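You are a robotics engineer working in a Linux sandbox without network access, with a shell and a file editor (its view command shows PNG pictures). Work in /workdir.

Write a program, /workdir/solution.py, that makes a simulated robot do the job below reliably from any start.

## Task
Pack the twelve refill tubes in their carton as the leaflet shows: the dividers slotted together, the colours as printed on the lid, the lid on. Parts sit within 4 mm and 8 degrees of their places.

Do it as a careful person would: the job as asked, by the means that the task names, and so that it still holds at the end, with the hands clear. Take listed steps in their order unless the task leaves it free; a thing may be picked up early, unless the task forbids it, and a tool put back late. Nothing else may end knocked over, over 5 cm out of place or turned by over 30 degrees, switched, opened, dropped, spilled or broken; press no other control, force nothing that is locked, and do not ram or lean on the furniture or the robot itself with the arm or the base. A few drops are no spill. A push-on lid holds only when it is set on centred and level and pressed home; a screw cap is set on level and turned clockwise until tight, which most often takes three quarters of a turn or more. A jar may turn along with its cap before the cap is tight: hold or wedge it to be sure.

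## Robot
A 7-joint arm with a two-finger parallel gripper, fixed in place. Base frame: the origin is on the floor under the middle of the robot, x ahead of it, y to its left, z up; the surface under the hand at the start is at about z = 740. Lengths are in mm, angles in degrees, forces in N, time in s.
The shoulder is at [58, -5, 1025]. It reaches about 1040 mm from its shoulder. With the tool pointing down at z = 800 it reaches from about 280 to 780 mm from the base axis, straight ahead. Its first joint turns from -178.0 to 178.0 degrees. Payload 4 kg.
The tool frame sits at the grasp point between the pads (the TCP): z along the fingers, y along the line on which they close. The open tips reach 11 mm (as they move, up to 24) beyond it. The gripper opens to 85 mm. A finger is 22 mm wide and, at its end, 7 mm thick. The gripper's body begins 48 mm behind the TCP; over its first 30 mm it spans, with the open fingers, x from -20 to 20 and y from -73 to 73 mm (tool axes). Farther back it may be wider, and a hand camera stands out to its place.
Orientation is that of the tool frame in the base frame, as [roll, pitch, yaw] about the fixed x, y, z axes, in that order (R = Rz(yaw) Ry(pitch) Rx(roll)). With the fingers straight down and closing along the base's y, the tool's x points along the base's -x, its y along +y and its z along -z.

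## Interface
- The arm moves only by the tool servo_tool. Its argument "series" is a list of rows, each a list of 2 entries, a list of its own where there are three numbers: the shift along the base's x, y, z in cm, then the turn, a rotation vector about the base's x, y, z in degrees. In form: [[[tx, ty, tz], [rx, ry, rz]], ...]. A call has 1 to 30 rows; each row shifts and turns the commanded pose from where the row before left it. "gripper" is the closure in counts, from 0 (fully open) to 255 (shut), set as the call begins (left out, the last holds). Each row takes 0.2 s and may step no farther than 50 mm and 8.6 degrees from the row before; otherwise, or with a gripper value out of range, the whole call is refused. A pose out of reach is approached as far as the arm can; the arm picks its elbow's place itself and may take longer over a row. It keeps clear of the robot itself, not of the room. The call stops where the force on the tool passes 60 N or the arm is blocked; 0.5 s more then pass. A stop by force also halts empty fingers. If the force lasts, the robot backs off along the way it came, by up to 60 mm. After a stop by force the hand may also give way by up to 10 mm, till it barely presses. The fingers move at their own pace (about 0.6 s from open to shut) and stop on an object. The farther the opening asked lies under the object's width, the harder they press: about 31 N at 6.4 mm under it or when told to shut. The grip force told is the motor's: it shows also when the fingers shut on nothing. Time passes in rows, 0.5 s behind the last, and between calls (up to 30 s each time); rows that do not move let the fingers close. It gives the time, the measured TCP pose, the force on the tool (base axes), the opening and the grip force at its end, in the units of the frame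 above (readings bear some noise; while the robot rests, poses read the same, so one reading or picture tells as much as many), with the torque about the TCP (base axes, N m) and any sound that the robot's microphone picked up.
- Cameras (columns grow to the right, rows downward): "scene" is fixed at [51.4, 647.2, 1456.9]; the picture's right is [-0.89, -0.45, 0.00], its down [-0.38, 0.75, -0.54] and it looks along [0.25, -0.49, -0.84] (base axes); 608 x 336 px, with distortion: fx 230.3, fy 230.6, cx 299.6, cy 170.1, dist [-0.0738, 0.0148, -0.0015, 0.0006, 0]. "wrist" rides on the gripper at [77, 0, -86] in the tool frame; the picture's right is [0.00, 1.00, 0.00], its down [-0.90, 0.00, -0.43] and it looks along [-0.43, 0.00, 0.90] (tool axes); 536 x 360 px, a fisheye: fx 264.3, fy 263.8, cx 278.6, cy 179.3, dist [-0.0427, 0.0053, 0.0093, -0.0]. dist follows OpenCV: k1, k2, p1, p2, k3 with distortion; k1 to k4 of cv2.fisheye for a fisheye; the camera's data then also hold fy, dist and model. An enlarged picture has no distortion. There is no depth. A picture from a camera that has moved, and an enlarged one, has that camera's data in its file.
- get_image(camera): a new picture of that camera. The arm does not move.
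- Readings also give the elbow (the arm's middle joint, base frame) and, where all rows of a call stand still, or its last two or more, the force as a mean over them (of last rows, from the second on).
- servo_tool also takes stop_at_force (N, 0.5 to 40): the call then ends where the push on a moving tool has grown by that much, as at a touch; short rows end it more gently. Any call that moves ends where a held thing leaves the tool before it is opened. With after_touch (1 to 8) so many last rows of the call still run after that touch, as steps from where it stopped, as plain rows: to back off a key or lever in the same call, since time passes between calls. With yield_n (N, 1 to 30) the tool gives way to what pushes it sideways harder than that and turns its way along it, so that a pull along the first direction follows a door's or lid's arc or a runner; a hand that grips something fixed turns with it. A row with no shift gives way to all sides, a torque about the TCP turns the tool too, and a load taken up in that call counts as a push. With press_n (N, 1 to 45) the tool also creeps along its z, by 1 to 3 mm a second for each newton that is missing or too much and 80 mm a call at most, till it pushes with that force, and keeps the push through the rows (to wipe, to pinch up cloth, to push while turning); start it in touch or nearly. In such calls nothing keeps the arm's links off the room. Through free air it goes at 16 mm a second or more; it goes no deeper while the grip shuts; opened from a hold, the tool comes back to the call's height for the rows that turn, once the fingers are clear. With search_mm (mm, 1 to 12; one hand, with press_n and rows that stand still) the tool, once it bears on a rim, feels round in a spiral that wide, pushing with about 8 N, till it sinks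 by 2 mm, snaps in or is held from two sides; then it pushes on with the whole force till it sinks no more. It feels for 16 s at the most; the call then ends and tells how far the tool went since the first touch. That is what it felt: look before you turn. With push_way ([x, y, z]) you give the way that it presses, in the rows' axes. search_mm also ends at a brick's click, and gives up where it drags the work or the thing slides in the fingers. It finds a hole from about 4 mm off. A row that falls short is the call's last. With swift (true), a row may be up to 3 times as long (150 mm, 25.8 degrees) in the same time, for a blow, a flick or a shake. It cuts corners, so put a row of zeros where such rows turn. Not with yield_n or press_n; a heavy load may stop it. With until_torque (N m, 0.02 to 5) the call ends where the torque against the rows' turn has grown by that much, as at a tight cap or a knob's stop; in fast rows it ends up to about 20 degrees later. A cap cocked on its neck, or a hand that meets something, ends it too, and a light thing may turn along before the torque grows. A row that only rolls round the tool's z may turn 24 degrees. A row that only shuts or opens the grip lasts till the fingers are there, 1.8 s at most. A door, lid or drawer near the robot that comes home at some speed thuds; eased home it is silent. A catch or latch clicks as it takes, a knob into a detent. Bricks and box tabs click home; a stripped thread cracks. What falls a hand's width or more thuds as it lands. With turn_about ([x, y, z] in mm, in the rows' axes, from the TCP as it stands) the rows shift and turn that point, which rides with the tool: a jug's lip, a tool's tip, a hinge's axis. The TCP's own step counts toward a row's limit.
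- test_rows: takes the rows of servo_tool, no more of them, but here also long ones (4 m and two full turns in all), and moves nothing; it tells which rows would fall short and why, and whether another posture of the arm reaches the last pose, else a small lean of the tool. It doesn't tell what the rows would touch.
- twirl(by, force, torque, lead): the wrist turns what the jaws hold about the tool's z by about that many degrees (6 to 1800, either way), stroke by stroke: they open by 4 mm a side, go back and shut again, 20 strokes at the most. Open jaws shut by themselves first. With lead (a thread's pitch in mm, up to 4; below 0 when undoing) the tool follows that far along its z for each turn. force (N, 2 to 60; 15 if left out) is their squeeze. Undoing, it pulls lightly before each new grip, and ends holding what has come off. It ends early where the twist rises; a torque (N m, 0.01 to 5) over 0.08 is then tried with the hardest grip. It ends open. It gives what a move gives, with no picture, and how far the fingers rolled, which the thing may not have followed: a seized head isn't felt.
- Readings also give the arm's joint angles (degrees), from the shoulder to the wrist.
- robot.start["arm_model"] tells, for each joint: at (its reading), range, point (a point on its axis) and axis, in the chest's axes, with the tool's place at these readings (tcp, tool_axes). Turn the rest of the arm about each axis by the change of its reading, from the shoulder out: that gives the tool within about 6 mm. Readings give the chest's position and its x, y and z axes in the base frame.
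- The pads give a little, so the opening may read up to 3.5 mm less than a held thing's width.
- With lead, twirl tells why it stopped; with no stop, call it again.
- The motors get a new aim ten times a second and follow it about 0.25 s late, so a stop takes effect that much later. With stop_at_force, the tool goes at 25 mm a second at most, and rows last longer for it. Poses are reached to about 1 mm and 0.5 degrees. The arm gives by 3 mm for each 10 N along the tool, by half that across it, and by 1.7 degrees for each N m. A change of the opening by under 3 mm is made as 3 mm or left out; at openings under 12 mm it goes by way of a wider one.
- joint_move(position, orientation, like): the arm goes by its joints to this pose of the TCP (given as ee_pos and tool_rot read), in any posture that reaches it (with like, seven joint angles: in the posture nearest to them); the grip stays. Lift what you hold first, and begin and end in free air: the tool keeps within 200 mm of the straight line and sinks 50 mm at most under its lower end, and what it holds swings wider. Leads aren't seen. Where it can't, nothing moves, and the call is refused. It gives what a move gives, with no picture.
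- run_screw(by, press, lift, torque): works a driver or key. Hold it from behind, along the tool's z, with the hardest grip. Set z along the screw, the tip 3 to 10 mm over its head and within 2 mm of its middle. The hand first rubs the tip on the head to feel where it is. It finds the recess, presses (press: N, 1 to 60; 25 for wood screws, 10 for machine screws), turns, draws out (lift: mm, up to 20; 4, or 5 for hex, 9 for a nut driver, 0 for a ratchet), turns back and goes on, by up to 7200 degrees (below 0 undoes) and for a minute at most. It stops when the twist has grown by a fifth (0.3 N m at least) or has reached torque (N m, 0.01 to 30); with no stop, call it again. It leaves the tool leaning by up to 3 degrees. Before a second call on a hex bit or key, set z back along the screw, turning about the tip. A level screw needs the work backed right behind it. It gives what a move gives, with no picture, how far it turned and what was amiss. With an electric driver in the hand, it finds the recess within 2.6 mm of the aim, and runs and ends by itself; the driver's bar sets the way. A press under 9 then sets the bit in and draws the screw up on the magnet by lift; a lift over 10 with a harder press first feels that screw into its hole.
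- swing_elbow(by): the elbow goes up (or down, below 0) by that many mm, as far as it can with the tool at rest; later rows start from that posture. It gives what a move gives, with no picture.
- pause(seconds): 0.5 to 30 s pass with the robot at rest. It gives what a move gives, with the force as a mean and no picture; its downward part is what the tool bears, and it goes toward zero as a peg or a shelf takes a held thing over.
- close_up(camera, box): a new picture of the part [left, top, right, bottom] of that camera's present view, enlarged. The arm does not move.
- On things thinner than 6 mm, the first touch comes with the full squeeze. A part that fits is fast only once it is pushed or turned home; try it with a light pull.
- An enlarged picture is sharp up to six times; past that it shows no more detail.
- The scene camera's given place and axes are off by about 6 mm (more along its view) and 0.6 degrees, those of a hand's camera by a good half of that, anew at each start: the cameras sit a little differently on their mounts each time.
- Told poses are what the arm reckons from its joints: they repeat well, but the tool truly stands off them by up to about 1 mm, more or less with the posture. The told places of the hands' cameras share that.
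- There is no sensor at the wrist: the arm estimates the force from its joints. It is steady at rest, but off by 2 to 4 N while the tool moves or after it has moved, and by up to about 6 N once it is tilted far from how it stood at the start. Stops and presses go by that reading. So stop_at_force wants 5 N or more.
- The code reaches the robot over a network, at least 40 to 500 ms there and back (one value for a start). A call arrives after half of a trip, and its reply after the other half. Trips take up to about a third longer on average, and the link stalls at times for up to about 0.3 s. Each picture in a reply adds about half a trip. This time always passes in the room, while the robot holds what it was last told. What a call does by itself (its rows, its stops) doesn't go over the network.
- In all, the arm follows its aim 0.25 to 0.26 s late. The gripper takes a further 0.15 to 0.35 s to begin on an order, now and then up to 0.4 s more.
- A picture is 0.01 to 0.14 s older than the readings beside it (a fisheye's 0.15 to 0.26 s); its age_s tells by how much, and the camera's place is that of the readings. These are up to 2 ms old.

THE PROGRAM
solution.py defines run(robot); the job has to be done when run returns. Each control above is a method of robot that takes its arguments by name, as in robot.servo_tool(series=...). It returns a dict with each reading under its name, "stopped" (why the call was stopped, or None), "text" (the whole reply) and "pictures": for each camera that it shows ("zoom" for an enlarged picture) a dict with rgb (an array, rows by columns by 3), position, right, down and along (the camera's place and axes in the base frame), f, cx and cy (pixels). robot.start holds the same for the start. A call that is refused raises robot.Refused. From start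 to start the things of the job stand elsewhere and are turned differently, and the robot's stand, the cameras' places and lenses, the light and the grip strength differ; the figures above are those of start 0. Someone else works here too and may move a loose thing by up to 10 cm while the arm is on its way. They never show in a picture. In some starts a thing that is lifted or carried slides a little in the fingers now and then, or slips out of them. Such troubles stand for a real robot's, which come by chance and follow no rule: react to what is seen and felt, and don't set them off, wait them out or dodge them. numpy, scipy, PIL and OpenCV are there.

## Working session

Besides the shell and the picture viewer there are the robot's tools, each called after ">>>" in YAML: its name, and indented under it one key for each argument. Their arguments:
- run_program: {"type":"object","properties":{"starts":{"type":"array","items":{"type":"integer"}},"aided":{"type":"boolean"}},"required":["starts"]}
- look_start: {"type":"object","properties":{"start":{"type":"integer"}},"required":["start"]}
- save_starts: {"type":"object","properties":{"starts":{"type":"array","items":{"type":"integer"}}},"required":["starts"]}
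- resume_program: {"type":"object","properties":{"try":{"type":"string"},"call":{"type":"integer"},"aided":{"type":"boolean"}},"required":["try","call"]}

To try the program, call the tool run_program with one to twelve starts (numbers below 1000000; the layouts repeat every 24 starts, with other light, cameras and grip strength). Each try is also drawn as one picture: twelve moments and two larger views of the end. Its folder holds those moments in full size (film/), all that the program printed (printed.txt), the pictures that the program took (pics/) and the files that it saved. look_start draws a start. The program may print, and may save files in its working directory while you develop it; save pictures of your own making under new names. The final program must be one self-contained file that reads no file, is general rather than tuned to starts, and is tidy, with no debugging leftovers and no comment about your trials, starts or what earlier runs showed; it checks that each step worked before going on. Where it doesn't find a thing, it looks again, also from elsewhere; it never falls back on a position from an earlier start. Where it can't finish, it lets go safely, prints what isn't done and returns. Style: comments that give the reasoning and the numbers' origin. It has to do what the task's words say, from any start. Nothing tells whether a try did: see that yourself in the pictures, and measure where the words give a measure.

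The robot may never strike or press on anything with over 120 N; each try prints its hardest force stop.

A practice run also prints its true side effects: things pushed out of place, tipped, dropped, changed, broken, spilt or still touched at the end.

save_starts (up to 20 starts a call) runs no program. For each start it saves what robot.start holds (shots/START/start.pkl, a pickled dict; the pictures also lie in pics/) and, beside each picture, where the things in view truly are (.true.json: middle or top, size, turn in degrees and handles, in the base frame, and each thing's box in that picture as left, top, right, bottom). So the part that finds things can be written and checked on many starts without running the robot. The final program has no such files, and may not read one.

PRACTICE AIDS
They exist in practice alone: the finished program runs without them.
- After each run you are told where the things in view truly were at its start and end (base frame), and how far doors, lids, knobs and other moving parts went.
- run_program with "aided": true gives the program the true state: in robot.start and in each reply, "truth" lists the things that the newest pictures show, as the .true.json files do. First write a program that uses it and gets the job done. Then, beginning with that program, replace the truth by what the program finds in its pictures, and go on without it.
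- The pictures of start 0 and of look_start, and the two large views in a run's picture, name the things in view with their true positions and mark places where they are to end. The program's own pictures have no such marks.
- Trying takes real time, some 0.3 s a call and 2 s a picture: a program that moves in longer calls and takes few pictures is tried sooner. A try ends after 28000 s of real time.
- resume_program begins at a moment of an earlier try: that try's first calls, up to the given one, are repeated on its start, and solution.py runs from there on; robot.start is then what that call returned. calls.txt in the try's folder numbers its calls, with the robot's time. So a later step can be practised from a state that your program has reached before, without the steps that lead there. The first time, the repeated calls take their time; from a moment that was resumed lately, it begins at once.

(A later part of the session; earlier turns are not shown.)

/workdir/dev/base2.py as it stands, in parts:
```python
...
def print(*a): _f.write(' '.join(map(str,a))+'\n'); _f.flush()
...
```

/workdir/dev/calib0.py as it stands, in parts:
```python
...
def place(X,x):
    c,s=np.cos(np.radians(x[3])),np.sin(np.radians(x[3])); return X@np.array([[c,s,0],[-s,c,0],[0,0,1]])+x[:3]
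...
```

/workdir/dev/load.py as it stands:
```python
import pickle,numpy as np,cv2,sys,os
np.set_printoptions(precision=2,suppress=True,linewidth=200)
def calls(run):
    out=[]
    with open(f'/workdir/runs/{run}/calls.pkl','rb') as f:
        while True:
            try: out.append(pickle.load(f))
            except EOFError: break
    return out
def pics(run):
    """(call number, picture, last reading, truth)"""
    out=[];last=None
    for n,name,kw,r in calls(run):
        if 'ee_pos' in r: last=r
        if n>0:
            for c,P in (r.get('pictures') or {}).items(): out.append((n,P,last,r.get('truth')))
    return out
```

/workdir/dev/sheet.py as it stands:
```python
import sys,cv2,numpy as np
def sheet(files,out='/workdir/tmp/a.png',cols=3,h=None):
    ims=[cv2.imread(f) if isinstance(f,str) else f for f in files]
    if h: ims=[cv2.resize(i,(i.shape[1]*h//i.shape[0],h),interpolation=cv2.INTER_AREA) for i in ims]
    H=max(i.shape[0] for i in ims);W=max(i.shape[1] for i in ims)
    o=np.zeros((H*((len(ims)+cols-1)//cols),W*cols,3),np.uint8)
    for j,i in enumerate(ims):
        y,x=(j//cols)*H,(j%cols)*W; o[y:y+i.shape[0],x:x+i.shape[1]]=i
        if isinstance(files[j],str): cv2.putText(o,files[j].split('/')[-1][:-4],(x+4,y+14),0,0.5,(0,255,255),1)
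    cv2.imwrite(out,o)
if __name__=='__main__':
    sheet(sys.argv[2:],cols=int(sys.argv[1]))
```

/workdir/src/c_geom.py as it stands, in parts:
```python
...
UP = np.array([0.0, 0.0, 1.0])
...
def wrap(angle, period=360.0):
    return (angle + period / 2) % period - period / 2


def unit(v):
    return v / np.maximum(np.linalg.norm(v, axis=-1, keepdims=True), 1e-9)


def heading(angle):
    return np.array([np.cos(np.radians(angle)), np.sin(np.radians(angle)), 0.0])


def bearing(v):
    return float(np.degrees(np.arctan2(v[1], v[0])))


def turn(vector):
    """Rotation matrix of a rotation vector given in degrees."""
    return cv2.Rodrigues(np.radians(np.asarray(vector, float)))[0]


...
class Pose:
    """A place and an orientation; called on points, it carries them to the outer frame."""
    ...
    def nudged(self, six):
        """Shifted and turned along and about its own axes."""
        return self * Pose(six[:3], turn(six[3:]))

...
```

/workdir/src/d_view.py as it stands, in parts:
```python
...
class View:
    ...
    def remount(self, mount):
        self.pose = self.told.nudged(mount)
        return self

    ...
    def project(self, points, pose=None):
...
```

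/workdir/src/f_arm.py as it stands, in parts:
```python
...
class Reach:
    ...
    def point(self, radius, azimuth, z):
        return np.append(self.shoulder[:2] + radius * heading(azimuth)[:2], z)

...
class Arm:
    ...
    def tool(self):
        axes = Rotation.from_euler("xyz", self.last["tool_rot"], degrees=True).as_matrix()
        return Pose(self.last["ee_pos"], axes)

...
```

View /workdir/tmp/a.png

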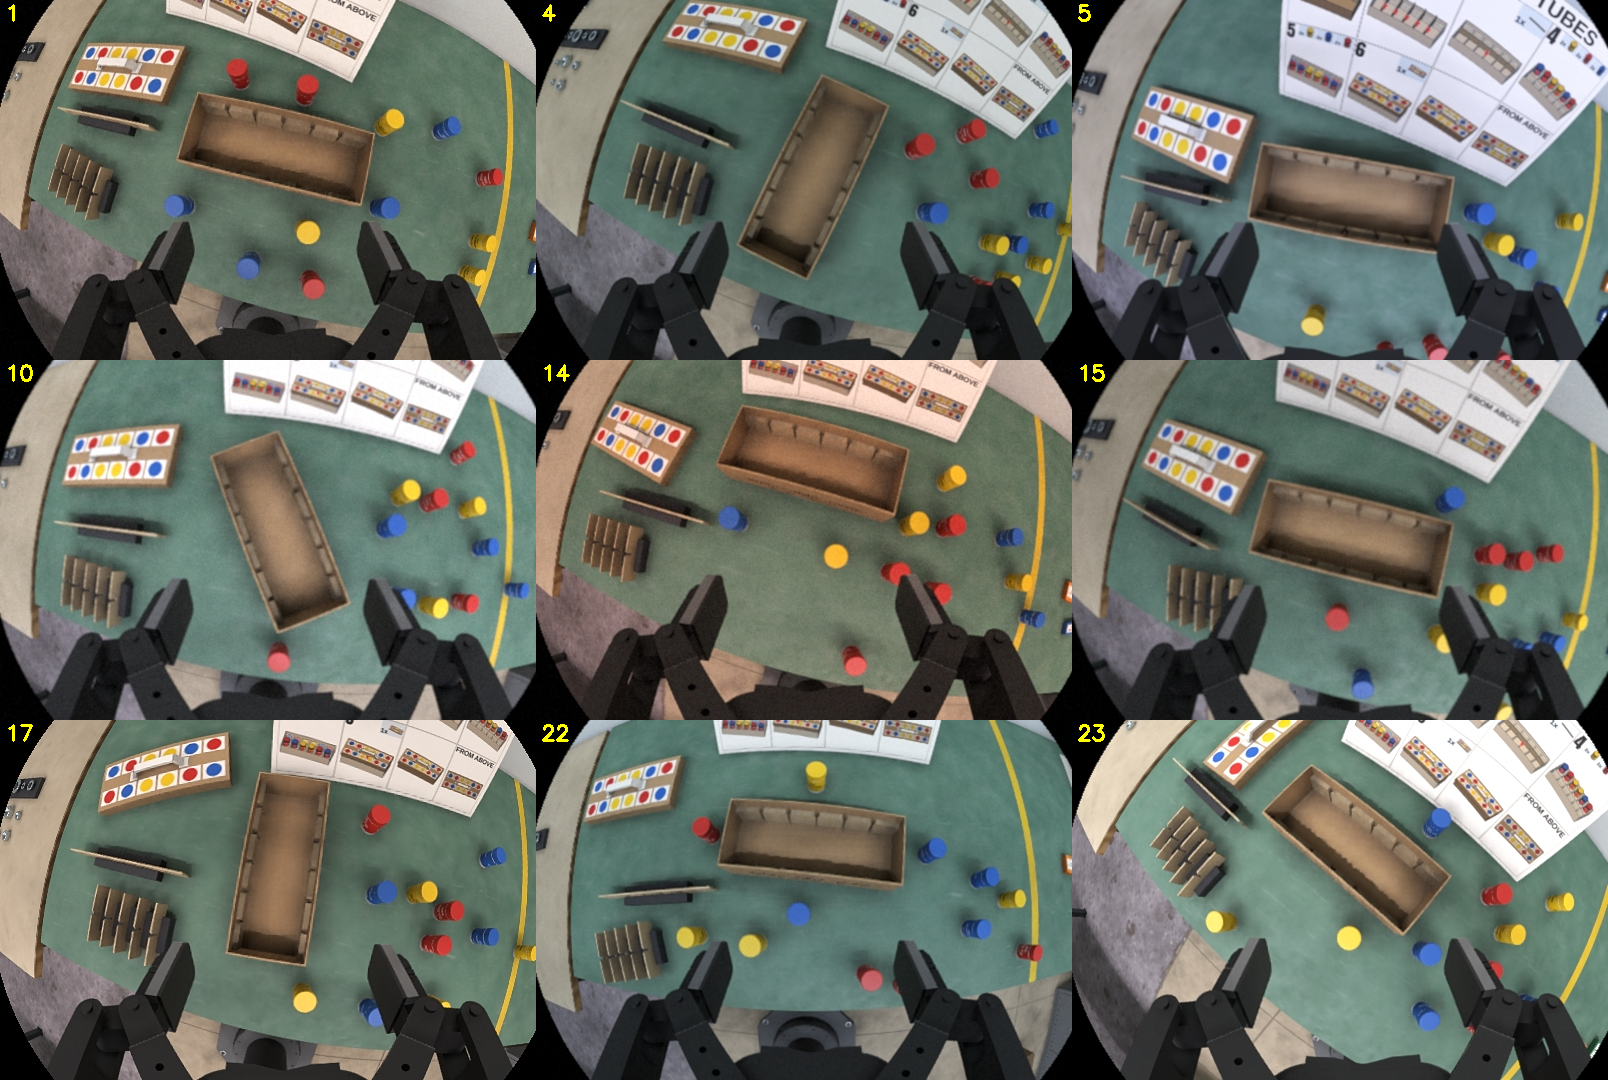

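```bash
cd /workdir/dev && cat > t3.py <<'E'
from load import *
from scipy.spatial.transform import Rotation as Rot
for s in (0,1,4,5,10,14,15,17,22,23):
    A=[];B=[];o=[];ang=[]
    for n,P,last,T in pics(f'010_start{s}'):
        R=Rot.from_euler('xyz',last['tool_rot'],degrees=True).as_matrix()
        A.append(np.c_[R,np.eye(3)]);B.append(np.array(P['position'])-last['ee_pos'])
        C=np.array([P['right'],P['down'],P['along']]).T
        ang.append(np.degrees(Rot.from_matrix(R.T@C).as_rotvec()))
        rgb=P['rgb']; hsv=cv2.cvtColor(rgb,cv2.COLOR_RGB2HSV)
        m=(hsv[...,0]>40)&(hsv[...,0]<100)&(hsv[...,1]>35)&(hsv[...,1]<160)&(hsv[...,2]>40)
        o.append(np.median(rgb[m],0).astype(int))
    A=np.vstack(A);B=np.concatenate(B); x=np.linalg.lstsq(A,B,rcond=None)[0]
    print(s,x,'res',np.abs(A@x-B).max().round(2),np.std(ang,0),*o)
print(P['position'],P['right'],{k:v for k,v in P.items() if k!='rgb'})
print(calls('010_start0')[2][3].keys())
E
python3 t3.py
```

```text
0 [ 76.84  -0.06 -86.45  -0.82   0.69   0.16] res 0.48 [0.08 0.07 0.04] [102 132 112] [ 96 122 104] [ 94 121 104] [108 134 116] [ 91 116  99] [119 147 127]
1 [ 76.84   0.   -86.36   0.77  -0.27   0.18] res 0.19 [0.07 0.03 0.03] [ 96 118 100] [ 94 115  98] [ 81 100  85] [ 90 109  93] [ 84 103  87] [82 99 85]
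4 [ 76.76   0.02 -86.02   0.56   0.53   0.56] res 0.39 [0.05 0.06 0.03] [ 80 110  98] [ 77 104  94] [ 96 132 118] [ 86 116 105] [ 76 103  93] [ 94 126 114]
5 [ 76.73  -0.15 -85.71  -0.98   0.03   0.92] res 0.28 [0.01 0.03 0.04] [ 76 103 102] [ 91 122 121] [ 90 121 121] [103 134 135] [ 84 111 111] [101 132 133]
10 [ 76.78  -0.01 -86.14  -0.46  -0.65   0.49] res 0.56 [0.06 0.06 0.03] [113 148 136] [101 131 120] [104 137 125] [120 154 143] [106 136 125] [131 169 156]
14 [ 76.82  -0.08 -85.85   0.82  -0.01   0.68] res 0.37 [0.07 0.03 0.04] [ 95 108  88] [101 114  93] [112 126 103] [114 124 103] [100 112  92] [112 122 103]
15 [ 77.07  -0.07 -86.69  -0.06  -0.89  -0.19] res 0.45 [0.07 0.04 0.04] [ 86 113 102] [ 87 112 103] [74 99 90] [77 98 90] [ 80 104  95] [77 99 91]
17 [ 77.     0.02 -86.99  -0.46  -0.66  -0.33] res 0.4 [0.05 0.04 0.03] [ 91 114  97] [ 94 117 101] [116 145 125] [102 126 108] [ 85 105  91] [104 127 111]
22 [ 76.59  -0.11 -85.73   0.04  -0.9    1.01] res 0.58 [0.03 0.03 0.02] [ 92 127 117] [ 87 121 111] [ 94 131 120] [ 92 123 115] [ 87 120 111] [ 92 123 114]
23 [ 77.04  -0.06 -86.47   0.85  -0.63   0.19] res 0.47 [0.06 0.05 0.04] [ 96 124 110] [107 138 122] [106 136 120] [111 141 126] [103 129 116] [105 131 118]
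[ 384.9 -538.4 1001.6] [-0.74  0.67 -0.  ] {'position': array([ 384.9, -538.4, 1001.6]), 'right': array([-0.74,  0.67, -0.  ]), 'down': array([0.6 , 0.67, 0.43]), 'along': array([ 0.29,  0.32, -0.9 ]), 'f': 264.3, 'cx': 278.6, 'cy': 179.3, 'fy': 263.8, 'dist': array([-0.04,  0.01,  0.01, -0.  ]), 'model': 'fisheye', 'age_s': 0.181}
dict_keys(['stopped', 'text', 'taken', 'truth', 'pictures'])
```

```bash
cd /workdir && cat > src/b_const.py <<'E'

# ---------------------------------------------------------------- the parts, measured

COLOURS = ("red", "blue", "yellow")
PITCH = 44.0                            # between grooves, between cells, between the lid's dots
CARTON = np.array([133.0, 53.0, 70.0])  # half length, half width, height
RIM = np.array([131.5, 51.5])           # the middle of the wall's cut edge
FLOOR = 2.0                             # the carton's floor over the table
ROW = 22.25                             # a row of cells from the carton's middle
SHORT, LONG = 50.0, 129.5               # half lengths of the dividers
DIVIDER_HEIGHT, DIVIDER_THICKNESS = 40.0, 3.0
RACKED, RACK_PITCH = 50.0, 32.0         # a racked divider's top over the table; their spacing
TUBE_RADIUS, TUBE_HEIGHT = 16.0, 60.0
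LID = np.array([136.5, 57.0, 27.0])     # half length, half width, height
DOT_ROW, DOT_RADIUS = 30.8, 13.75       # the printed dots
BAR = np.array([41.0, 9.0, 27.0])       # the handle: half length, half width, top over the lid's
CAMERA = np.array([76.9, 0.0, -86.3])   # the wrist camera's told place in the tool frame
MAT = np.array([95.0, 122.0, 108.0])    # the table's green mat in neutral light
E
cat > src/c_hand.py <<'E'


# ---------------------------------------------------------------- the hand's shape

def tip_reach(opening):
    """How far the fingertips stand beyond the TCP: they swing on 57 mm links, 11 mm when open."""
    return np.sqrt(57.15 ** 2 - (opening / 2 - 4.9) ** 2) - 32.6


def hand_boxes(opening):
    """The hand as boxes (low corner, high corner) in the tool frame; the first eight are the fingers."""
    tip, y = tip_reach(opening), opening / 2
    finger = [((-11, y, tip - 6.5), (11, y + 7, tip)),
              ((-11, y, tip - 42), (11, y + 13.3, tip - 6.5)),
              ((-19, y, tip - 62), (19, y + 33, tip - 42)),
              ((-19, 0, -80), (19, max(y + 33, 63), tip - 62))]
    mirrored = [((x0, -y1, z0), (x1, -y0, z1)) for (x0, y0, z0), (x1, y1, z1) in finger]
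    rest = [((-20, -40, -85), (20, 40, -45)),       # palm
            ((-52, -45, -150), (45, 45, -80)),      # motor
            ((45, -18, -130), (102, 18, -76)),      # camera
            ((40, -47, -180), (84, 47, -126)),      # the arm's own camera housing
            ((-50, -50, -350), (50, 50, -150))]     # wrist
    return np.array(finger + mirrored + rest, float)


def box_corners(low, high):
    return np.array([(x, y, z) for x in (low[0], high[0]) for y in (low[1], high[1]) for z in (low[2], high[2])])


def clearance(boxes, frame, points):
    """The least distance from the points to boxes that ride on `frame`; below 0 inside one."""
    if not len(points):
        return np.inf
    local = frame.local(points)[:, None]
    outside = np.maximum(boxes[:, 0] - local, local - boxes[:, 1])
    return float((np.linalg.norm(np.maximum(outside, 0), axis=-1) + np.minimum(outside.max(-1), 0)).min())
E
cat > src/e_sight.py <<'E'


def ramp(x, low, high):
    return np.clip((x - low) / (high - low), 0, 1).astype(np.float32)


def sample(field, pixels):
    pixels = np.asarray(pixels, np.float32)
    flat = pixels.reshape(-1, pixels.shape[-2], 2)
    return cv2.remap(field, flat, None, cv2.INTER_LINEAR).reshape(pixels.shape[:-1])


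class Sight(View):
    """A picture sorted into soft masks of the things' colours, with the green mat as the grey card."""

    def __init__(self, picture, tool=None, opening=None, mat=None):
        super().__init__(picture, tool, opening)
        hue, saturation, value = np.moveaxis(cv2.cvtColor(self.rgb, cv2.COLOR_RGB2HSV), -1, 0)
        green = (hue > 38) & (hue < 100) & (saturation > 28) & (saturation < 160) & (value > 55)
        self.mat = np.median(self.rgb[green], 0) if green.sum() > 2000 else MAT if mat is None else mat
        r, g, b = np.moveaxis((self.rgb * (MAT / self.mat)).astype(np.float32), -1, 0)
        total = r + g + b + 12
        warm, sunny = (r - g) / total, (g - b) / total
        self.fields = {
            "light": r,
            "red": ramp(warm - 1.2 * np.maximum(sunny - 0.03, 0), 0.06, 0.22),
            "blue": ramp(-sunny, 0.04, 0.16),
            "yellow": ramp(sunny - np.maximum(warm - 0.08, 0), 0.12, 0.22),
            "card": ramp(warm, 0.0, 0.04) * ramp(warm, 0.22, 0.17) * ramp(sunny, 0.02, 0.05) * ramp(sunny, 0.19, 0.15),
            "mat": ramp(warm, -0.02, -0.05) * ramp(sunny, -0.03, 0.0) * ramp(sunny, 0.15, 0.1),
            "white": ramp(np.minimum(np.minimum(r, g), b), 140, 170) * ramp(np.abs(warm) + np.abs(sunny), 0.08, 0.05)}
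        self.clear = np.ones((self.height, self.width), np.float32)
        if tool is not None:
            self.clear[ndimage.binary_dilation(ndimage.binary_opening(value < 6, iterations=3), iterations=4)] = 0
            for low, high in hand_boxes(opening)[:9]:
                self.hide(tool(box_corners(low - 1.5, high + 1.5)))

    def hide(self, points):
        """Leaves out the part of the picture that a convex thing covers; its edges bend in a fisheye."""
        share = np.linspace(0, 1, 7)[:, None, None, None]
        pixels = self.project(points[:, None] * share + points * (1 - share)).reshape(-1, 2)
        cv2.fillConvexPoly(self.clear, cv2.convexHull(pixels.round().astype(np.int32)), 0)

    def sees(self, points):
        return sample(self.clear, self.project(np.atleast_2d(points))) > 0.99
E
cat > dev/env.py <<'E'
import glob
from load import *
from sheet import sheet
for _f in sorted(glob.glob('/workdir/src/*.py')): exec(compile(open(_f).read(),_f,'exec'))
def LOG(*a): print(*a)
def tool_of(last): return Pose(last['ee_pos'],Rotation.from_euler('xyz',last['tool_rot'],degrees=True).as_matrix())
def sights(run):
    out=[]
    for n,P,last,T in pics(run):
        if P.get('model')!='fisheye': continue
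        t=tool_of(last); t.p=np.array(P['position'])-t.R@CAMERA
        s=Sight(P,t,last['gripper_width']); s.n=n; s.truth=T; out.append(s)
    return out
def bgr(s): return s.rgb[...,::-1].copy()
def dots(im,px,c=(0,255,255),k=1):
    for p in np.reshape(px,(-1,2)): cv2.circle(im,tuple(((p+.5)*k*16-8).astype(int).tolist()),12,c,-1,cv2.LINE_AA,4)
    return im
def paint(s):
    F=s.fields; o=np.zeros((s.height,s.width,3),np.float32)
    for k,c in dict(red=(0,0,255),blue=(255,60,0),yellow=(0,255,255),card=(40,90,140),mat=(0,90,0),white=(255,255,255)).items(): o+=F[k][...,None]*c
    return np.clip(o*(0.25+.75*s.clear[...,None])+(1-s.clear[...,None])*(60,0,60),0,255).astype(np.uint8)
SET=(0,1,4,5,10,14,15,17,22,23)
E
cd dev && python3 -c "
from env import *
o=[]
for s,i in ((0,0),(5,1),(14,1),(23,2),(4,4),(10,3),(22,0),(15,2),(17,5)):
    S=sights(f'010_start{s}')[i]; o+=[paint(S)]
sheet(o)
"
```

```text
(no output)
```

View /workdir/tmp/a.png

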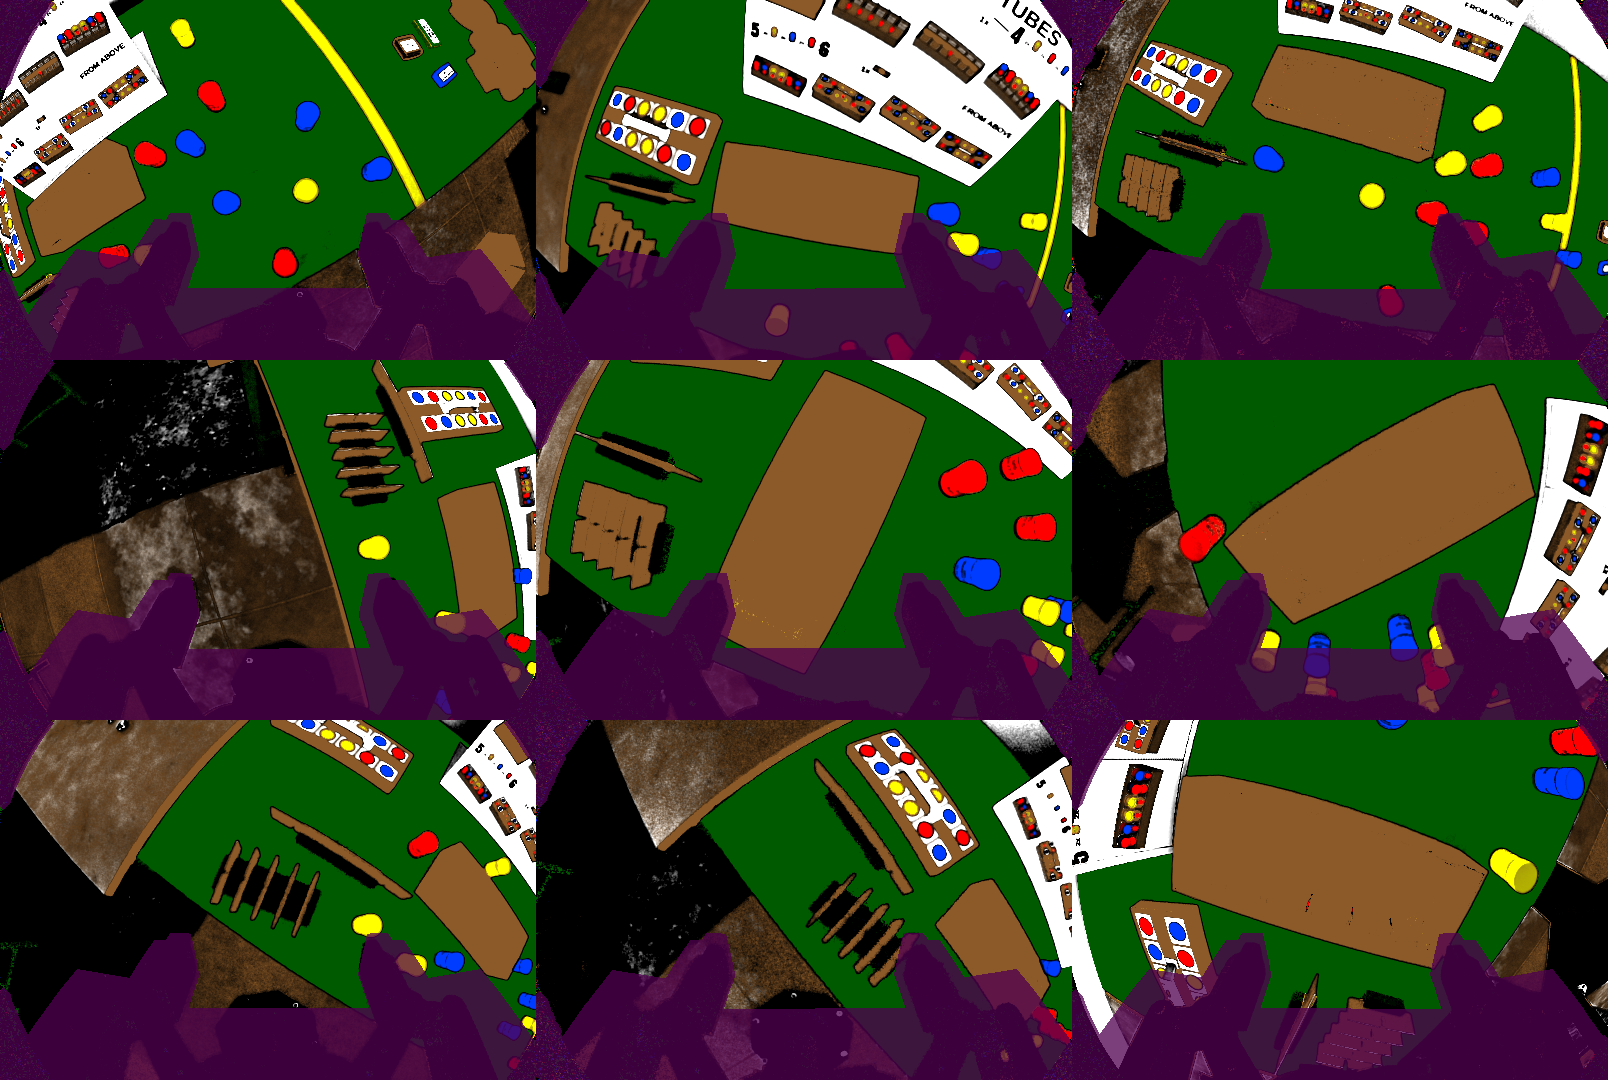

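```bash
cd /workdir && python3 - <<'E'
import re
p='src/e_sight.py'; s=open(p).read()
s=s.replace("""            self.clear[ndimage.binary_dilation(ndimage.binary_opening(value < 6, iterations=3), iterations=4)] = 0
            for low, high in hand_boxes(opening)[:9]:
""","""            # The fisheye's picture is a disc, black from 1.07 focal lengths out.
            rows, columns = np.indices(self.clear.shape)
            self.clear[np.hypot(columns - self.centre[0], rows - self.centre[1]) > 1.07 * self.focal[0]] = 0
            for low, high in hand_boxes(opening)[:9]:
""")
open(p,'w').write(s)
p='src/c_hand.py'; s=open(p).read()
s=s.replace("((-19, 0, -80), (19, max(y + 33, 63), tip - 62))]","((-19, 0.8 * y, -80), (19, max(y + 33, 63), tip - 62))]").replace("((-20, -40, -85), (20, 40, -45))","((-20, -40, -85), (20, 40, -48))")
s=s.replace("the first eight are the fingers","the camera sees the first nine")
open(p,'w').write(s)
E
git mv 2>/dev/null; mv src/f_arm.py src/h_arm.py
cat > src/f_fit.py <<'E'


# ---------------------------------------------------------------- coarse search and fine fit

class Plan:
    """A square of the table seen from straight above, pieced together from sights."""

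    def __init__(self, centre, half, step=2.0):
        self.step = step
        ticks = np.arange(-half, half + step, step)
        self.xy = np.stack(np.meshgrid(ticks, ticks), -1) + np.asarray(centre)[:2]

    def pixels(self, sight, z):
        return sight.project(np.dstack([self.xy, np.full(self.xy.shape[:2], z)]))

    def layer(self, sights, z, read, unseen=0.0):
        """The mean over the sights of read(sight, pixels) on the level z; near sights count more."""
        total, weight = np.full(self.xy.shape[:2], 1e-3 * unseen), 1e-3
        for sight in sights:
            pixels = self.pixels(sight, z)
            share = sample(sight.clear, pixels) / (1 + ((self.xy - sight.pose.p[:2]) ** 2).sum(-1) / 250 ** 2) ** 2
            total, weight = total + share * read(sight, pixels), weight + share
        return (total / weight).astype(np.float32)

    def colour(self, sights, z, name, unseen=0.0):
        return self.layer(sights, z, lambda sight, pixels: sample(sight.fields[name], pixels), unseen)

    def cut_edges(self, sights, z):
        """Card's cut edges face the light: brown lines under 10 mm wide, brighter than both sides."""
        def read(sight, pixels):
            line = cv2.morphologyEx(sample(sight.fields["light"], pixels), cv2.MORPH_TOPHAT, np.ones((5, 5)))
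            return ramp(line, 4, 30) * sample(sight.fields["card"], pixels)
        return cv2.GaussianBlur(cv2.dilate(self.layer(sights, z, read), np.ones((3, 3))), (0, 0), 1.0)

    def within(self, pose, half_length, half_width):
        local = (self.xy - pose.p[:2]) @ pose.R[:2, :2]
        return (np.abs(local) < (half_length, half_width)).all(-1)

    def mean_under(self, layer, points, yaw):
        """For every place, the layer's mean under the points when they are put there, turned by yaw."""
        cells = np.round(points[:, :2] @ turn((0, 0, yaw))[:2, :2].T / self.step).astype(int)
        half = np.abs(cells).max()
        kernel = np.zeros((2 * half + 1, 2 * half + 1), np.float32)
        np.add.at(kernel, (cells[:, 1] + half, cells[:, 0] + half), 1 / len(points))
        return cv2.filter2D(layer, -1, kernel, borderType=cv2.BORDER_CONSTANT)

    def best(self, score, yaws, z):
        """The flat pose with the highest score(yaw), and that score."""
        found = []
        for yaw in yaws:
            scores = score(yaw)
            at = np.unravel_index(scores.argmax(), scores.shape)
            found.append((Pose.flat(*self.xy[at], z, yaw), float(scores[at])))
        return max(found, key=lambda f: f[1])


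class Edges:
    """Points on a thing's edges, in its own frame: `along` the edge, `out` across it, and the half
    width of a bright line there (0 for a step that falls outward)."""

    def __init__(self, field, points, along, out, half=0.0):
        self.field, self.points = field, np.asarray(points, float)
        self.along, self.out = (np.broadcast_to(np.asarray(v, float), self.points.shape) for v in (along, out))
        self.half = half

    def trace(self, sight, pose, span):
        """Looks `span` pixels to both sides of each visible point. Gives the points that show an edge,
        its pixels and normals, and how many points are visible."""
        at = sight.project(pose(self.points))
        seen = sample(sight.clear, at) > 0.99
        if not seen.any():
            return np.zeros((0, 3)), np.zeros((0, 2)), np.zeros((0, 2)), 0
        points, at = self.points[seen], at[seen]
        tangent = unit(sight.project(pose(points + self.along[seen])) - at)
        normal = tangent[:, ::-1] * (1, -1)
        scale = ((sight.project(pose(points + self.out[seen])) - at) * normal).sum(1)
        normal *= np.where(scale < 0, -1, 1)[:, None]
        width = self.half * np.abs(scale)[:, None]
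        steps = np.arange(-span, span + 0.01, 0.2)

        def fall(offset):
            middle = at[:, None] + normal[:, None] * (steps + offset)[..., None]
            field = sight.fields[self.field]
            return sum(sample(field, middle + k * tangent[:, None] - 0.7 * normal[:, None])
                       - sample(field, middle + k * tangent[:, None] + 0.7 * normal[:, None])
                       for k in (-0.7, 0.0, 0.7)) / 3

        response = fall(width)
        if self.half:
            rise = -fall(-width)
            response = (response + rise - 0.5 * np.abs(response - rise)) / 2
        response = ndimage.gaussian_filter1d(response, 1.5, axis=1)
        peak = response.argmax(1)
        ok = (response.max(1) > (6 if self.field == "light" else 0.15)) & (peak > 0) & (peak < len(steps) - 1)
        marks = at + normal * steps[peak][:, None]
        ok &= sample(sight.clear, marks) > 0.99
        return points[ok], marks[ok], normal[ok], len(points)


FLAT, UPRIGHT, FREE = [0, 1, 5], [0, 1], [0, 1, 2, 3, 4, 5]


def six_of(values, free):
    six = np.zeros(6)
    six[free] = values
    return six


def misses(sight, pose, traced, camera=None):
    points, marks, normals, _ = traced
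    return ((sight.project(pose(points), camera) - marks) * normals).sum(1)


def fit(sights, outline, pose, free=FLAT, spans=(6, 3, 2)):
    """Moves the pose till the edges that outline(sight, pose) lists lie on those in the pictures.
    Gives the pose and, for each kind of edge, the share of visible points that agree and their number."""
    for span in spans:
        traces = [[(sight, edges.trace(sight, pose, span)) for edges in outline(sight, pose)] for sight in sights]

        def residuals(values):
            moved = pose.nudged(six_of(values, free))
            return np.concatenate([misses(sight, moved, traced) for row in traces for sight, traced in row]
                                  + [values / 20])
        values = least_squares(residuals, np.zeros(len(free)), loss="cauchy", f_scale=span / 4).x
        pose = pose.nudged(six_of(values, free))
    agree = np.array([[(np.abs(misses(sight, pose, traced)) < 1).sum() for sight, traced in row] for row in traces])
    visible = np.array([[traced[3] for _, traced in row] for row in traces])
    return pose, agree.sum(0) / np.maximum(visible.sum(0), 1), agree.sum(0)
E
cat > src/g_things.py <<'E'


# ---------------------------------------------------------------- the things
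# The carton's frame is on the table under its middle; a divider's and a lid's in the middle of the top;
# a tube's in its centre. x runs along the length, z is up.

def line(start, end, step=4.0):
    start, end = np.array(start, float), np.array(end, float)
    return np.linspace(start, end, int(np.linalg.norm(end - start) / step) + 1)


def sheet_of(half_length, half_width, z=0.0, step=6.0):
    return np.vstack([line((-half_length, v, z), (half_length, v, z), step)
                      for v in np.linspace(-half_width, half_width, int(2 * half_width / step) + 1)])


def carton_outline(sight=None, pose=None):
    (u, v), z = RIM, CARTON[2]
    return ([Edges("light", line((5 - u, s * v, z), (u - 5, s * v, z), 6), (1, 0, 0), (0, s, 0), 1.1) for s in (-1, 1)]
            + [Edges("light", line((s * u, 4 - v, z), (s * u, v - 4, z)), (0, 1, 0), (s, 0, 0), 1.1) for s in (-1, 1)])


def search_carton(sights, plan, table):
    z = table + CARTON[2]
    edges = plan.cut_edges(sights, z)
    filled = 1 - np.maximum(plan.colour(sights, z, "mat", 0.3), plan.colour(sights, z, "white"))
    near_mat = cv2.dilate(plan.colour(sights, table, "mat", 0.3), np.ones((15, 15)))
    walls = [e.points for e in carton_outline()]
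    sides, ends, inside = np.vstack(walls[:2]), np.vstack(walls[2:]), sheet_of(*RIM - 6)
    around = np.vstack(walls) * (1.2, 1.5, 0)
    return plan.best(lambda yaw: (plan.mean_under(edges, sides, yaw) + plan.mean_under(edges, ends, yaw)) / 2
                     * plan.mean_under(filled, inside, yaw) ** 3 * plan.mean_under(near_mat, around, yaw),
                     np.arange(0, 180, 2.5), table)


def calibrate(sights, carton):
    """The wrist camera's true seat on its mount, and the carton's pose and so the table's height, from
    the rim in all sights: views from opposite sides tell a camera's error from the carton's place."""
    mount = np.zeros(6)
    for span in (8, 5, 3, 2):
        traces = [(sight, edges.trace(sight.remount(mount), carton, span))
                  for sight in sights for edges in carton_outline()]

        def residuals(x):
            moved = carton.nudged(six_of(x[6:], [0, 1, 2, 5]))
            return np.concatenate([misses(sight, moved, traced, sight.told.nudged(x[:6])) for sight, traced in traces]
                                  + [x[:3] / 20, x[3:6] / 2, x[6:] / 50])
        x = least_squares(residuals, np.append(mount, np.zeros(4)), loss="cauchy", f_scale=span / 5).x
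        mount, carton = x[:6], carton.nudged(six_of(x[6:], [0, 1, 2, 5]))
    return mount, carton


def divider_outline(half_length):
    """The top edge as a bright line, in two halves, and its two ends."""
    def outline(sight=None, pose=None):
        return ([Edges("light", line((s * 8, 0, 0), (s * (half_length - 3), 0, 0), 3), (1, 0, 0), (0, 1, 0), 1.5)
                 for s in (-1, 1)]
                + [Edges("light", line((s * half_length, -0.4, 0), (s * half_length, 0.4, 0), 0.2), (0, 1, 0), (s, 0, 0))
                   for s in (-1, 1)])
    return outline


def search_dividers(sights, plan, table, half_length, offsets, yaws, others):
    """A rack with dividers at these offsets across it, away from the other things' (pose, half sizes)."""
    z = table + RACKED
    edges = plan.cut_edges(sights, z)
    dark = plan.layer(sights, table + 15, lambda sight, pixels: ramp(sample(sight.fields["light"], pixels), 75, 55))
    mat = plan.colour(sights, z, "mat", 0.5)
    for pose, half in others:
        edges[plan.within(pose, half[0] + 8, half[1] + 8)] = 0
    tops = np.vstack([line((-half_length, v, 0), (half_length, v, 0), 2) for v in offsets])
    beyond = np.vstack([line((s * (half_length + 5), v, 0), (s * (half_length + 25), v, 0), 2)
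                        for v in offsets for s in (-1, 1)])
    rack = np.vstack([sheet_of(half_length / 2, 14) + (0, v, 0) for v in offsets])
    return plan.best(lambda yaw: (plan.mean_under(edges, tops, yaw) - 0.3 * plan.mean_under(edges, beyond, yaw))
                     * ramp(plan.mean_under(dark, rack, yaw), -0.1, 0.2)
                     * ramp(plan.mean_under(mat, beyond, yaw), -0.2, 0.4), yaws, z)


def ring(radius, count):
    angles = np.linspace(0, 2 * np.pi, count, endpoint=False)
    return radius * np.column_stack([np.cos(angles), np.sin(angles), np.zeros(count)])


def lid_dots():
    return np.array([((i - 2.5) * PITCH, side * DOT_ROW, 0) for side in (1, -1) for i in range(6)])


def lid_outline(sight=None, pose=None):
    """The printed dots, against the white squares they sit on."""
    out = ring(1, 12)
    return [Edges("dot", dot + DOT_RADIUS * out, np.cross(UP, out), out) for dot in lid_dots()]


def search_lid(sights, plan, z, yaws):
    dotted, white = plan.colour(sights, z, "dot"), plan.colour(sights, z, "white")
    dots = np.vstack([dot + ring(7, 6) for dot in lid_dots()])
    corners = np.vstack([dot + ring(22, 8)[1::2] for dot in lid_dots()])
    return plan.best(lambda yaw: plan.mean_under(dotted, dots, yaw) * ramp(plan.mean_under(white, corners, yaw), 0, 0.6),
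                     yaws, z)


def read_lid(sights, lid):
    """The colour of each dot, in the order of lid_dots; None unless there are four of each."""
    colours = []
    for dot in lid_dots():
        spots = lid(dot + ring(7, 8))
        colours.append(max(COLOURS, key=lambda name: sum(
            (sample(s.fields[name], s.project(spots)) * s.sees(spots)).sum() for s in sights)))
    return colours if all(colours.count(name) == 4 for name in COLOURS) else None


def tube_outline(colour):
    """The silhouette: the outer arcs of both ends, and the two sides."""
    def outline(sight, pose):
        eye = pose.local(sight.pose.p)
        out = ring(1, 36)
        facing = out @ eye > TUBE_RADIUS
        top, foot = (facing != (s * eye[2] > TUBE_HEIGHT / 2) for s in (1, -1))
        points = [TUBE_RADIUS * out[top] + UP * TUBE_HEIGHT / 2, TUBE_RADIUS * out[foot] - UP * TUBE_HEIGHT / 2]
        edges = [Edges(colour, p, np.cross(UP, unit(p * (1, 1, 0))), unit(p * (1, 1, 0))) for p in points]
        away = np.hypot(*eye[:2])
        side = np.degrees(np.arccos(min(TUBE_RADIUS / away, 1)))
        heights = np.arange(-24, 25, 6) if away > 1.5 * TUBE_RADIUS else []
        out = np.array([heading(bearing(eye) + s * side) for s in (-1, 1) for _ in heights]).reshape(-1, 3)
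        return edges + [Edges(colour, TUBE_RADIUS * out + np.outer(np.tile(heights, 2), UP), UP, out)]
    return outline


def search_tubes(sights, plan, table, colour):
    """Places where a standing tube's colour fills its section at every height, best first."""
    disc = np.vstack([ring(r, 12) for r in (5, 10, 14)])
    levels = [plan.mean_under(plan.colour(sights, table + z, colour), disc, 0) for z in (8, 30, TUBE_HEIGHT)]
    score = np.minimum.reduce(levels) + 0.2 * levels[-1]
    peaks = np.argwhere((score == ndimage.maximum_filter(score, int(28 / plan.step))) & (score > 0.7))
    return [Pose((*plan.xy[i, j], table + TUBE_HEIGHT / 2)) for i, j in sorted(peaks, key=lambda at: -score[tuple(at)])]
E
python3 - <<'E'
p='/workdir/src/e_sight.py'; s=open(p).read()
s=s.replace("""        self.clear = np.ones""","""        self.fields["dot"] = np.maximum.reduce([self.fields[name] for name in COLOURS])
        self.clear = np.ones""")
open(p,'w').write(s)
E
cd dev && cat > t4.py <<'E'
from env import *
import time
o=[]
for s in map(int,sys.argv[1:]):
    S=sights(f'010_start{s}'); T=calls(f'010_start{s}')[0][3]['truth']
    def err(name,P):
        c=[t for t in T if name in t['name']]
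        t=min(c,key=lambda t:np.hypot(*(P.p[:2]-t['centre'][:2]))); return np.round([*(P.p[:2]-t['centre'][:2]),wrap(P.yaw-t['yaw'],180)],1)
    t0=time.time()
    plan=Plan(np.mean([x.pose.p for x in S[:3]],0),560,2.5)
    C,sc=search_carton(S[:3],plan,740); print(s,'carton',err('carton',C),round(sc,2),round(time.time()-t0,1),end=' ')
    C,sh,n=fit(S[:3],carton_outline,C,FLAT,(6,3)); 
    m,C=calibrate(S,C); [x.remount(m) for x in S]; print(m,err('carton',C),C.p[2].round(1),fit(S,carton_outline,C)[1]); table=C.p[2]
    L,sc=search_lid(S[:3],plan,table+27,np.arange(0,180,4)); L,sh,n=fit(S[:3],lid_outline,L); print('  lid',round(sc,2),sh.mean().round(2),n.sum(),''.join(c[0] for c in read_lid(S[:3],L) or '?'),end=' ')
    oth=[(C,CARTON),(L,LID)]
    R,sc=search_dividers(S[:3],plan,table,SHORT,np.arange(-2,3)*32,np.arange(0,180,4),oth); print('short',err('short',R),round(sc,2),end=' ')
    D,sc=search_dividers(S[:3],plan,table,LONG,[0],np.arange(0,180,2),oth+[(R,(50,70))]); print('long',err('long',D),round(sc,2))
    print('  ',end='')
    for k in range(-2,3):
        P,sh,n=fit(S[:3],divider_outline(SHORT),R.nudged([0,32*k,0,0,0,0]),FLAT,(4,2)); print(err('short',P),sh.min().round(1),end='')
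    P,sh,n=fit(S[:3],divider_outline(LONG),D,FLAT,(4,2)); print(err('long',P),sh)
    ims=[bgr(x) for x in S[:3]]
    for c in COLOURS:
        print('  ',c,end=' ')
        for P in search_tubes(S[:3],plan,table,c):
            P,sh,n=fit(S[:3],tube_outline(c),P,UPRIGHT,(4,2)); e=err(c,P)[:2]
            print(e if np.abs(e).max()<20 else P.p[:2].round(),sh[0].round(1),end='; ')
            for x,im in zip(S,ims):
                for e in tube_outline(c)(x,P): dots(im,x.project(P(e.points)))
        print()
    o+=ims; print('  t',round(time.time()-t0,1))
sheet(o[:9])
E
python3 t4.py 0 5 14
```

```text
0 carton [-7.2  0.6 -0.5] 0.64 2.5 [ 2.01 -3.34 -3.06 -0.41  0.29  0.15] [-1.   0.1  0.3] 739.6 [0.69 1.   0.95 0.98]
  lid 0.96 0.89 339 bryybrrbyyrb short [-2.7 -0.4  0. ] 0.55 long [-0.2 -3.4  1. ] 0.76
  [ 0.5  1.  -2.1] 0.0[-0.7  1.6  0. ] 1.0[-0.6  1.3  0.3] 1.0[-0.6  1.   0.3] 1.0[-1.6  1.   0.3] 1.0[-0.6  0.8  0.1] [1. 1. 1. 1.]
   red [-0.3  0.7] 1.0; [-0.1  0.8] 1.0; [711. 291.] 1.0; [-0.6  0.6] 1.0; 
   blue [0.  0.9] 1.0; [629. 298.] 1.0; [-0.5  1.1] 1.0; [-0.5  1. ] 1.0; 
   yellow [608. 113.] 0.8; [-0.7  0.4] 1.0; [0.1 2.5] 1.0; [0.3 2.4] 0.8; 
  t 11.2
5 carton [0.2 1.3 0.5] 0.55 2.1 [ 1.6  -0.03  5.72 -0.24 -0.1  -0.24] [-0.4 -0.4 -0. ] 741.3 [0.89 0.97 0.96 0.84]
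  lid 0.98 0.77 296 bryybrrbyyrb short [ 0.7 -2.2 -2. ] 0.86 long [-2.8 -0.2 -1. ] 0.87
  [-0.7 -0.6 -0.6] 1.0[-0.9  0.1 -0.7] 0.5[-1.1 -0.1 -0.8] 0.5[-0.8 -0.6 -0.8] 0.5[-0.7  0.1 -0.7] 0.5[-0.6 -0.4 -0.3] [0.97 1.   1.   1.  ]
   red 
   blue Traceback (most recent call last):
  File "/workdir/dev/t4.py", line 26, in <module>
    P,sh,n=fit(S[:3],tube_outline(c),P,UPRIGHT,(4,2)); e=err(c,P)[:2]
           ~~~^^^^^^^^^^^^^^^^^^^^^^^^^^^^^^^^^^^^^^^
  File "/workdir/src/f_fit.py", line 118, in fit
    traces = [[(sight, edges.trace(sight, pose, span)) for edges in outline(sight, pose)] for sight in sights]
                       ~~~~~~~~~~~^^^^^^^^^^^^^^^^^^^
  File "/workdir/src/f_fit.py", line 70, in trace
    seen = sample(sight.clear, at) > 0.99
           ~~~~~~^^^^^^^^^^^^^^^^^
  File "/workdir/src/e_sight.py", line 9, in sample
    flat = pixels.reshape(-1, pixels.shape[-2], 2)
ValueError: cannot reshape array of size 0 into shape (0,2)
```

```bash
cd /workdir && python3 - <<'E'
p='/workdir/src/e_sight.py'; s=open(p).read()
s=s.replace("""    flat = pixels.reshape""","""    if not pixels.size:
        return np.zeros(pixels.shape[:-1])
    flat = pixels.reshape""")
open(p,'w').write(s)
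E
cd dev; (python3 t4.py 1 4 10 15 > /tmp/o1 &  python3 t4.py 5 14 23 17 22 > /tmp/o2; wait); cat /tmp/o1 /tmp/o2
```

```text
1 carton [-2.5 -1.8 -0.5] 0.67 2.1 [ 1.92 -0.04 -5.8   0.18  0.22  0.04] [ 0.8 -0.6 -0.1] 740.3 [0.98 1.   0.99 0.96]
  lid 0.93 0.93 335 bryybrrbyyrb short [ 1.5 -2.3  1. ] 0.84 long [ 3.5 -4.3  1. ] 0.8
  [ 1.  -0.4  0.3] 1.0[ 1.5 -0.6  0.3] 0.7[1.6 0.3 0.3] 1.0[ 1.2 -0.1  0.3] 1.0[ 1.9 -0.3  0.5] 1.0[1.  0.  0.4] [1. 1. 1. 1.]
   red [1.3 0.8] 1.0; [ 1.  -3.5] 0.4; [439. 609.] 1.0; [ 1.2 -0.1] 1.0; 
   blue [1.7 0. ] 1.0; [1.7 0.3] 1.0; [ 1.8 -0. ] 1.0; [456. 390.] 1.0; 
   yellow [2.5 0.6] 1.0; [ 4.3 -0.9] 0.2; [1.8 0.6] 1.0; [573. 170.] 1.0; 
  t 10.4
4 carton [ 1.7  0.8 -1.5] 0.81 2.3 [ 0.46  0.52  0.81 -0.06 -0.05 -0.  ] [ 0.8  0.  -0.5] 741.1 [0.97 0.97 1.   0.83]
  lid 0.9 0.8 336 bryybrrbyyrb short [ 1.2 -0.2  1. ] 0.81 long [ 2.7 -2.7  0. ] 0.77
  [1.2 1.  0.2] 0.5[1.9 1.  0.1] 1.0[1.1 0.4 0.1] 1.0[1.8 1.  0.1] 1.0[1.2 0.7 0.2] 0.7[ 1.4  0.2 -0.3] [1.  1.  1.  0.6]
   red [1.5 0.3] 1.0; [1.  0.5] 0.9; [589. 473.] 1.0; [0.9 0.7] 1.0; 
   blue [ 1.1 -0.1] 1.0; [696. 260.] 1.0; [1.2 0.4] 1.0; [0.8 0.5] 1.0; 
   yellow [1.2 0. ] 1.0; [788. 158.] 0.1; [0.6 0.2] 1.0; [1.3 1. ] 1.0; 
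  t 10.7
10 carton [-2.6 -0.8  0. ] 0.69 2.2 [ 0.07  2.7   0.29  0.58  0.11 -0.41] [-2.4 -1.7 -0.1] 739.5 [0.81 0.87 1.   0.76]
  lid 0.91 0.7 257 bryybrrbyyrb short [-0.6 -1.8  2. ] 0.84 long [-3.1 -3.8  1. ] 0.87
  [-1.1 -1.4  0.4] 1.0[-0.4 -1.8  0.5] 1.0[-1.1 -1.6  0.7] 1.0[-0.8 -2.1  0.6] 1.0[-1.5 -2.7  0.7] 1.0[-2.2 -2.9 -0. ] [0.67 1.   1.   1.  ]
   red [-1.4 -0.3] 1.0; [655. 356.] 0.7; [-2.7  2.2] 0.7; 
   blue [1.1 1.5] 0.6; [-2.2  1.6] 0.7; [-1.   0.7] 0.9; 
   yellow [-0.9 -0.2] 1.0; [-1.3 -0.2] 0.7; [-2.1  1.1] 0.8; [448. 223.] 1.0; 
  t 8.8
15 carton [-1.7 -1.3 -0.5] 0.71 1.9 [-0.98 -2.06  3.01 -0.04  0.11  0.01] [-0.2 -0.7 -0.4] 739.5 [0.84 1.   0.9  0.76]
  lid 0.95 0.73 274 bryybrrbyyrb short [-0.7 -0.3 -2. ] 0.79 long [ 0.3 -4.3  1. ] 0.84
  [-0.7 -1.9 -0.3] 0.0[ 0.  -0.7 -0.1] 1.0[ 0.1  0.1 -0.1] 1.0[ 0.1 -0.2 -0.1] 1.0[ 0.5 -0.1 -0.2] 1.0[-0.2 -1.   0.6] [1. 1. 1. 1.]
   red [564. 339.] 1.0; [ 0.7 -0.4] 0.9; [-0.1 -0.2] 1.0; [-0.1  0.4] 1.0; 
   blue [579. 149.] 1.0; [0.3 0.3] 1.0; [ 0.2 -0.1] 1.0; 
   yellow [0.7 0.3] 1.0; [0.  0.4] 1.0; [ 19.4 -19.6] 0.2; 
  t 10.5
5 carton [0.2 1.3 0.5] 0.55 2.1 [ 1.6  -0.03  5.72 -0.24 -0.1  -0.24] [-0.4 -0.4 -0. ] 741.3 [0.89 0.97 0.96 0.84]
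  lid 0.98 0.77 296 bryybrrbyyrb short [ 0.7 -2.2 -2. ] 0.86 long [-2.8 -0.2 -1. ] 0.87
  [-0.7 -0.6 -0.6] 1.0[-0.9  0.1 -0.7] 0.5[-1.1 -0.1 -0.8] 0.5[-0.8 -0.6 -0.8] 0.5[-0.7  0.1 -0.7] 0.5[-0.6 -0.4 -0.3] [0.97 1.   1.   1.  ]
   red 
   blue [-0.8 -0. ] 1.0; [613. -36.] 1.0; [-1.2  0.9] 1.0; [-0.5 -0.3] 1.0; 
   yellow [-1.6 -0. ] 1.0; [577. -90.] 1.0; 
  t 10.0
14 carton [ 4.2  3.6 -1.5] 0.49 2.3 [ 2.01  2.41 -2.86 -0.24  0.08  0.24] [ 1.2 -1.4 -0.6] 741.6 [0.77 0.92 0.88 0.79]
  lid 0.93 0.87 282 bryybrrbyyrb short [ 0.2 -3.4  1. ] 0.77 long [ 0.2 -0.9  0. ] 0.7
  [ 3.2 -0.5 -0.3] 0.5[ 3.2 -0.5 -0.2] 1.0[ 2.6 -0.6 -0.2] 1.0[ 3.  -0.6 -0.3] 1.0[ 4.1 -0.5 -0.2] 1.0[ 2.4 -0.2  0.1] [1. 1. 1. 1.]
   red [688. -55.] 1.0; [ 2.5 -1.7] 1.0; [1.9 0.5] 1.0; 
   blue [ 1.3 -1.1] 1.0; [605. 276.] 0.9; [ 2.9 -0.4] 1.0; [ 1.6 -0.7] 1.0; 
   yellow [ 2.8 -0.6] 1.0; [ 2.2 -0.8] 0.6; [ 3.3 -2.7] 0.8; [768. -44.] 1.0; 
  t 10.7
23 carton [ 0.4 -5.8  0.5] 0.64 2.1 [-2.51  1.36  2.49 -0.18 -0.33 -0.2 ] [ 1.4 -0.6 -0.4] 741.1 [0.99 0.89 0.93 1.  ]
  lid 0.89 0.83 307 bryybrrbyyrb short [-0.6  1.2 -1. ] 0.74 long [-3.6  1.2 -1. ] 0.46
  [ 1.3 -1.7 -0. ] 1.0[ 1.5 -2.1  0. ] 0.7[ 1.  -1.6 -0. ] 0.7[ 1.3 -1.  -0. ] 1.0[ 1.7 -0.5  0. ] 0.9[ 1.  -0.6 -0.3] [1. 1. 1. 1.]
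   red [ 236. -599.] 1.0; [ 1.  -1.3] 1.0; [1.7 3.4] 0.0; 
   blue [ 1.6 -0.9] 1.0; [ 385. -626.] 1.0; [-1.8 -1.5] 1.0; 
   yellow [ 1.7 -1.6] 1.0; [ 1.5 -2.4] 1.0; [ 103. -687.] 1.0; [-0.1 -3.4] 0.7; 
  t 9.3
17 carton [-0.4 -1.1  0. ] 0.66 2.1 [-1.36 -1.61  4.56 -0.27 -0.09 -0.45] [-0.5  0.  -0.6] 738.9 [0.98 1.   1.   0.44]
  lid 0.9 0.83 337 bryybrrbyyrb short [-3.4 -1.1 -1. ] 0.68 long [ 0.6 -5.6  0. ] 0.78
  [-1.2 -0.3 -0.4] 1.0[-1.7 -0.5 -0.5] 0.8[-1.2  0.4 -0.5] 1.0[-1.6  0.  -0.5] 0.5[-1.2 -0.3 -0.4] 0.7[-1.6 -0.8 -0.5] [1. 1. 1. 1.]
   red [-0.4 -0.1] 0.8; [-0.5 -0.6] 0.8; [598. 319.] 1.0; [-0.5  0.5] 1.0; 
   blue [-0.9 -0.1] 0.8; [768. 334.] 1.0; [-0.4 -0.9] 0.8; [-5.3  1.8] 0.1; 
   yellow [766. 101.] 0.2; [-0.4 -1.5] 0.7; [1.6 1.1] 1.0; [-1.   1.6] 1.0; 
  t 11.5
22 carton [-4.4 -0.5 -0.5] 0.62 2.5 [ 2.   -1.32 -7.33 -0.32 -0.17  0.38] [-1.7 -0.9  0.2] 740.0 [0.82 0.96 0.96 0.84]
  lid 0.44 0.64 202 ? short [-0.9 -2.  -2. ] 0.85 long [-0.4 -5.   0. ] 0.94
  [-1.  -1.4 -0.3] 1.0[-1.  -1.4 -0.4] 1.0[-1.  -1.4 -0.3] 1.0[-0.9 -1.1 -0.3] 1.0[-1.  -1.1 -0.4] 1.0[-1.8 -1.  -0.4] [1.   0.99 1.   1.  ]
   red [-0.7  0.7] 1.0; [-0.2  0.5] 1.0; [-0.6 -1.8] 1.0; 
   blue [434. 404.] 1.0; [-0.5  0.1] 1.0; [-1.5  0.1] 1.0; [-1.1 -0.1] 1.0; 
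   yellow [612. 546.] 1.0; [-1.3 -0.2] 1.0; [-0.7 -0.6] 1.0; [-0.6  0.1] 0.9; 
  t 10.7
```

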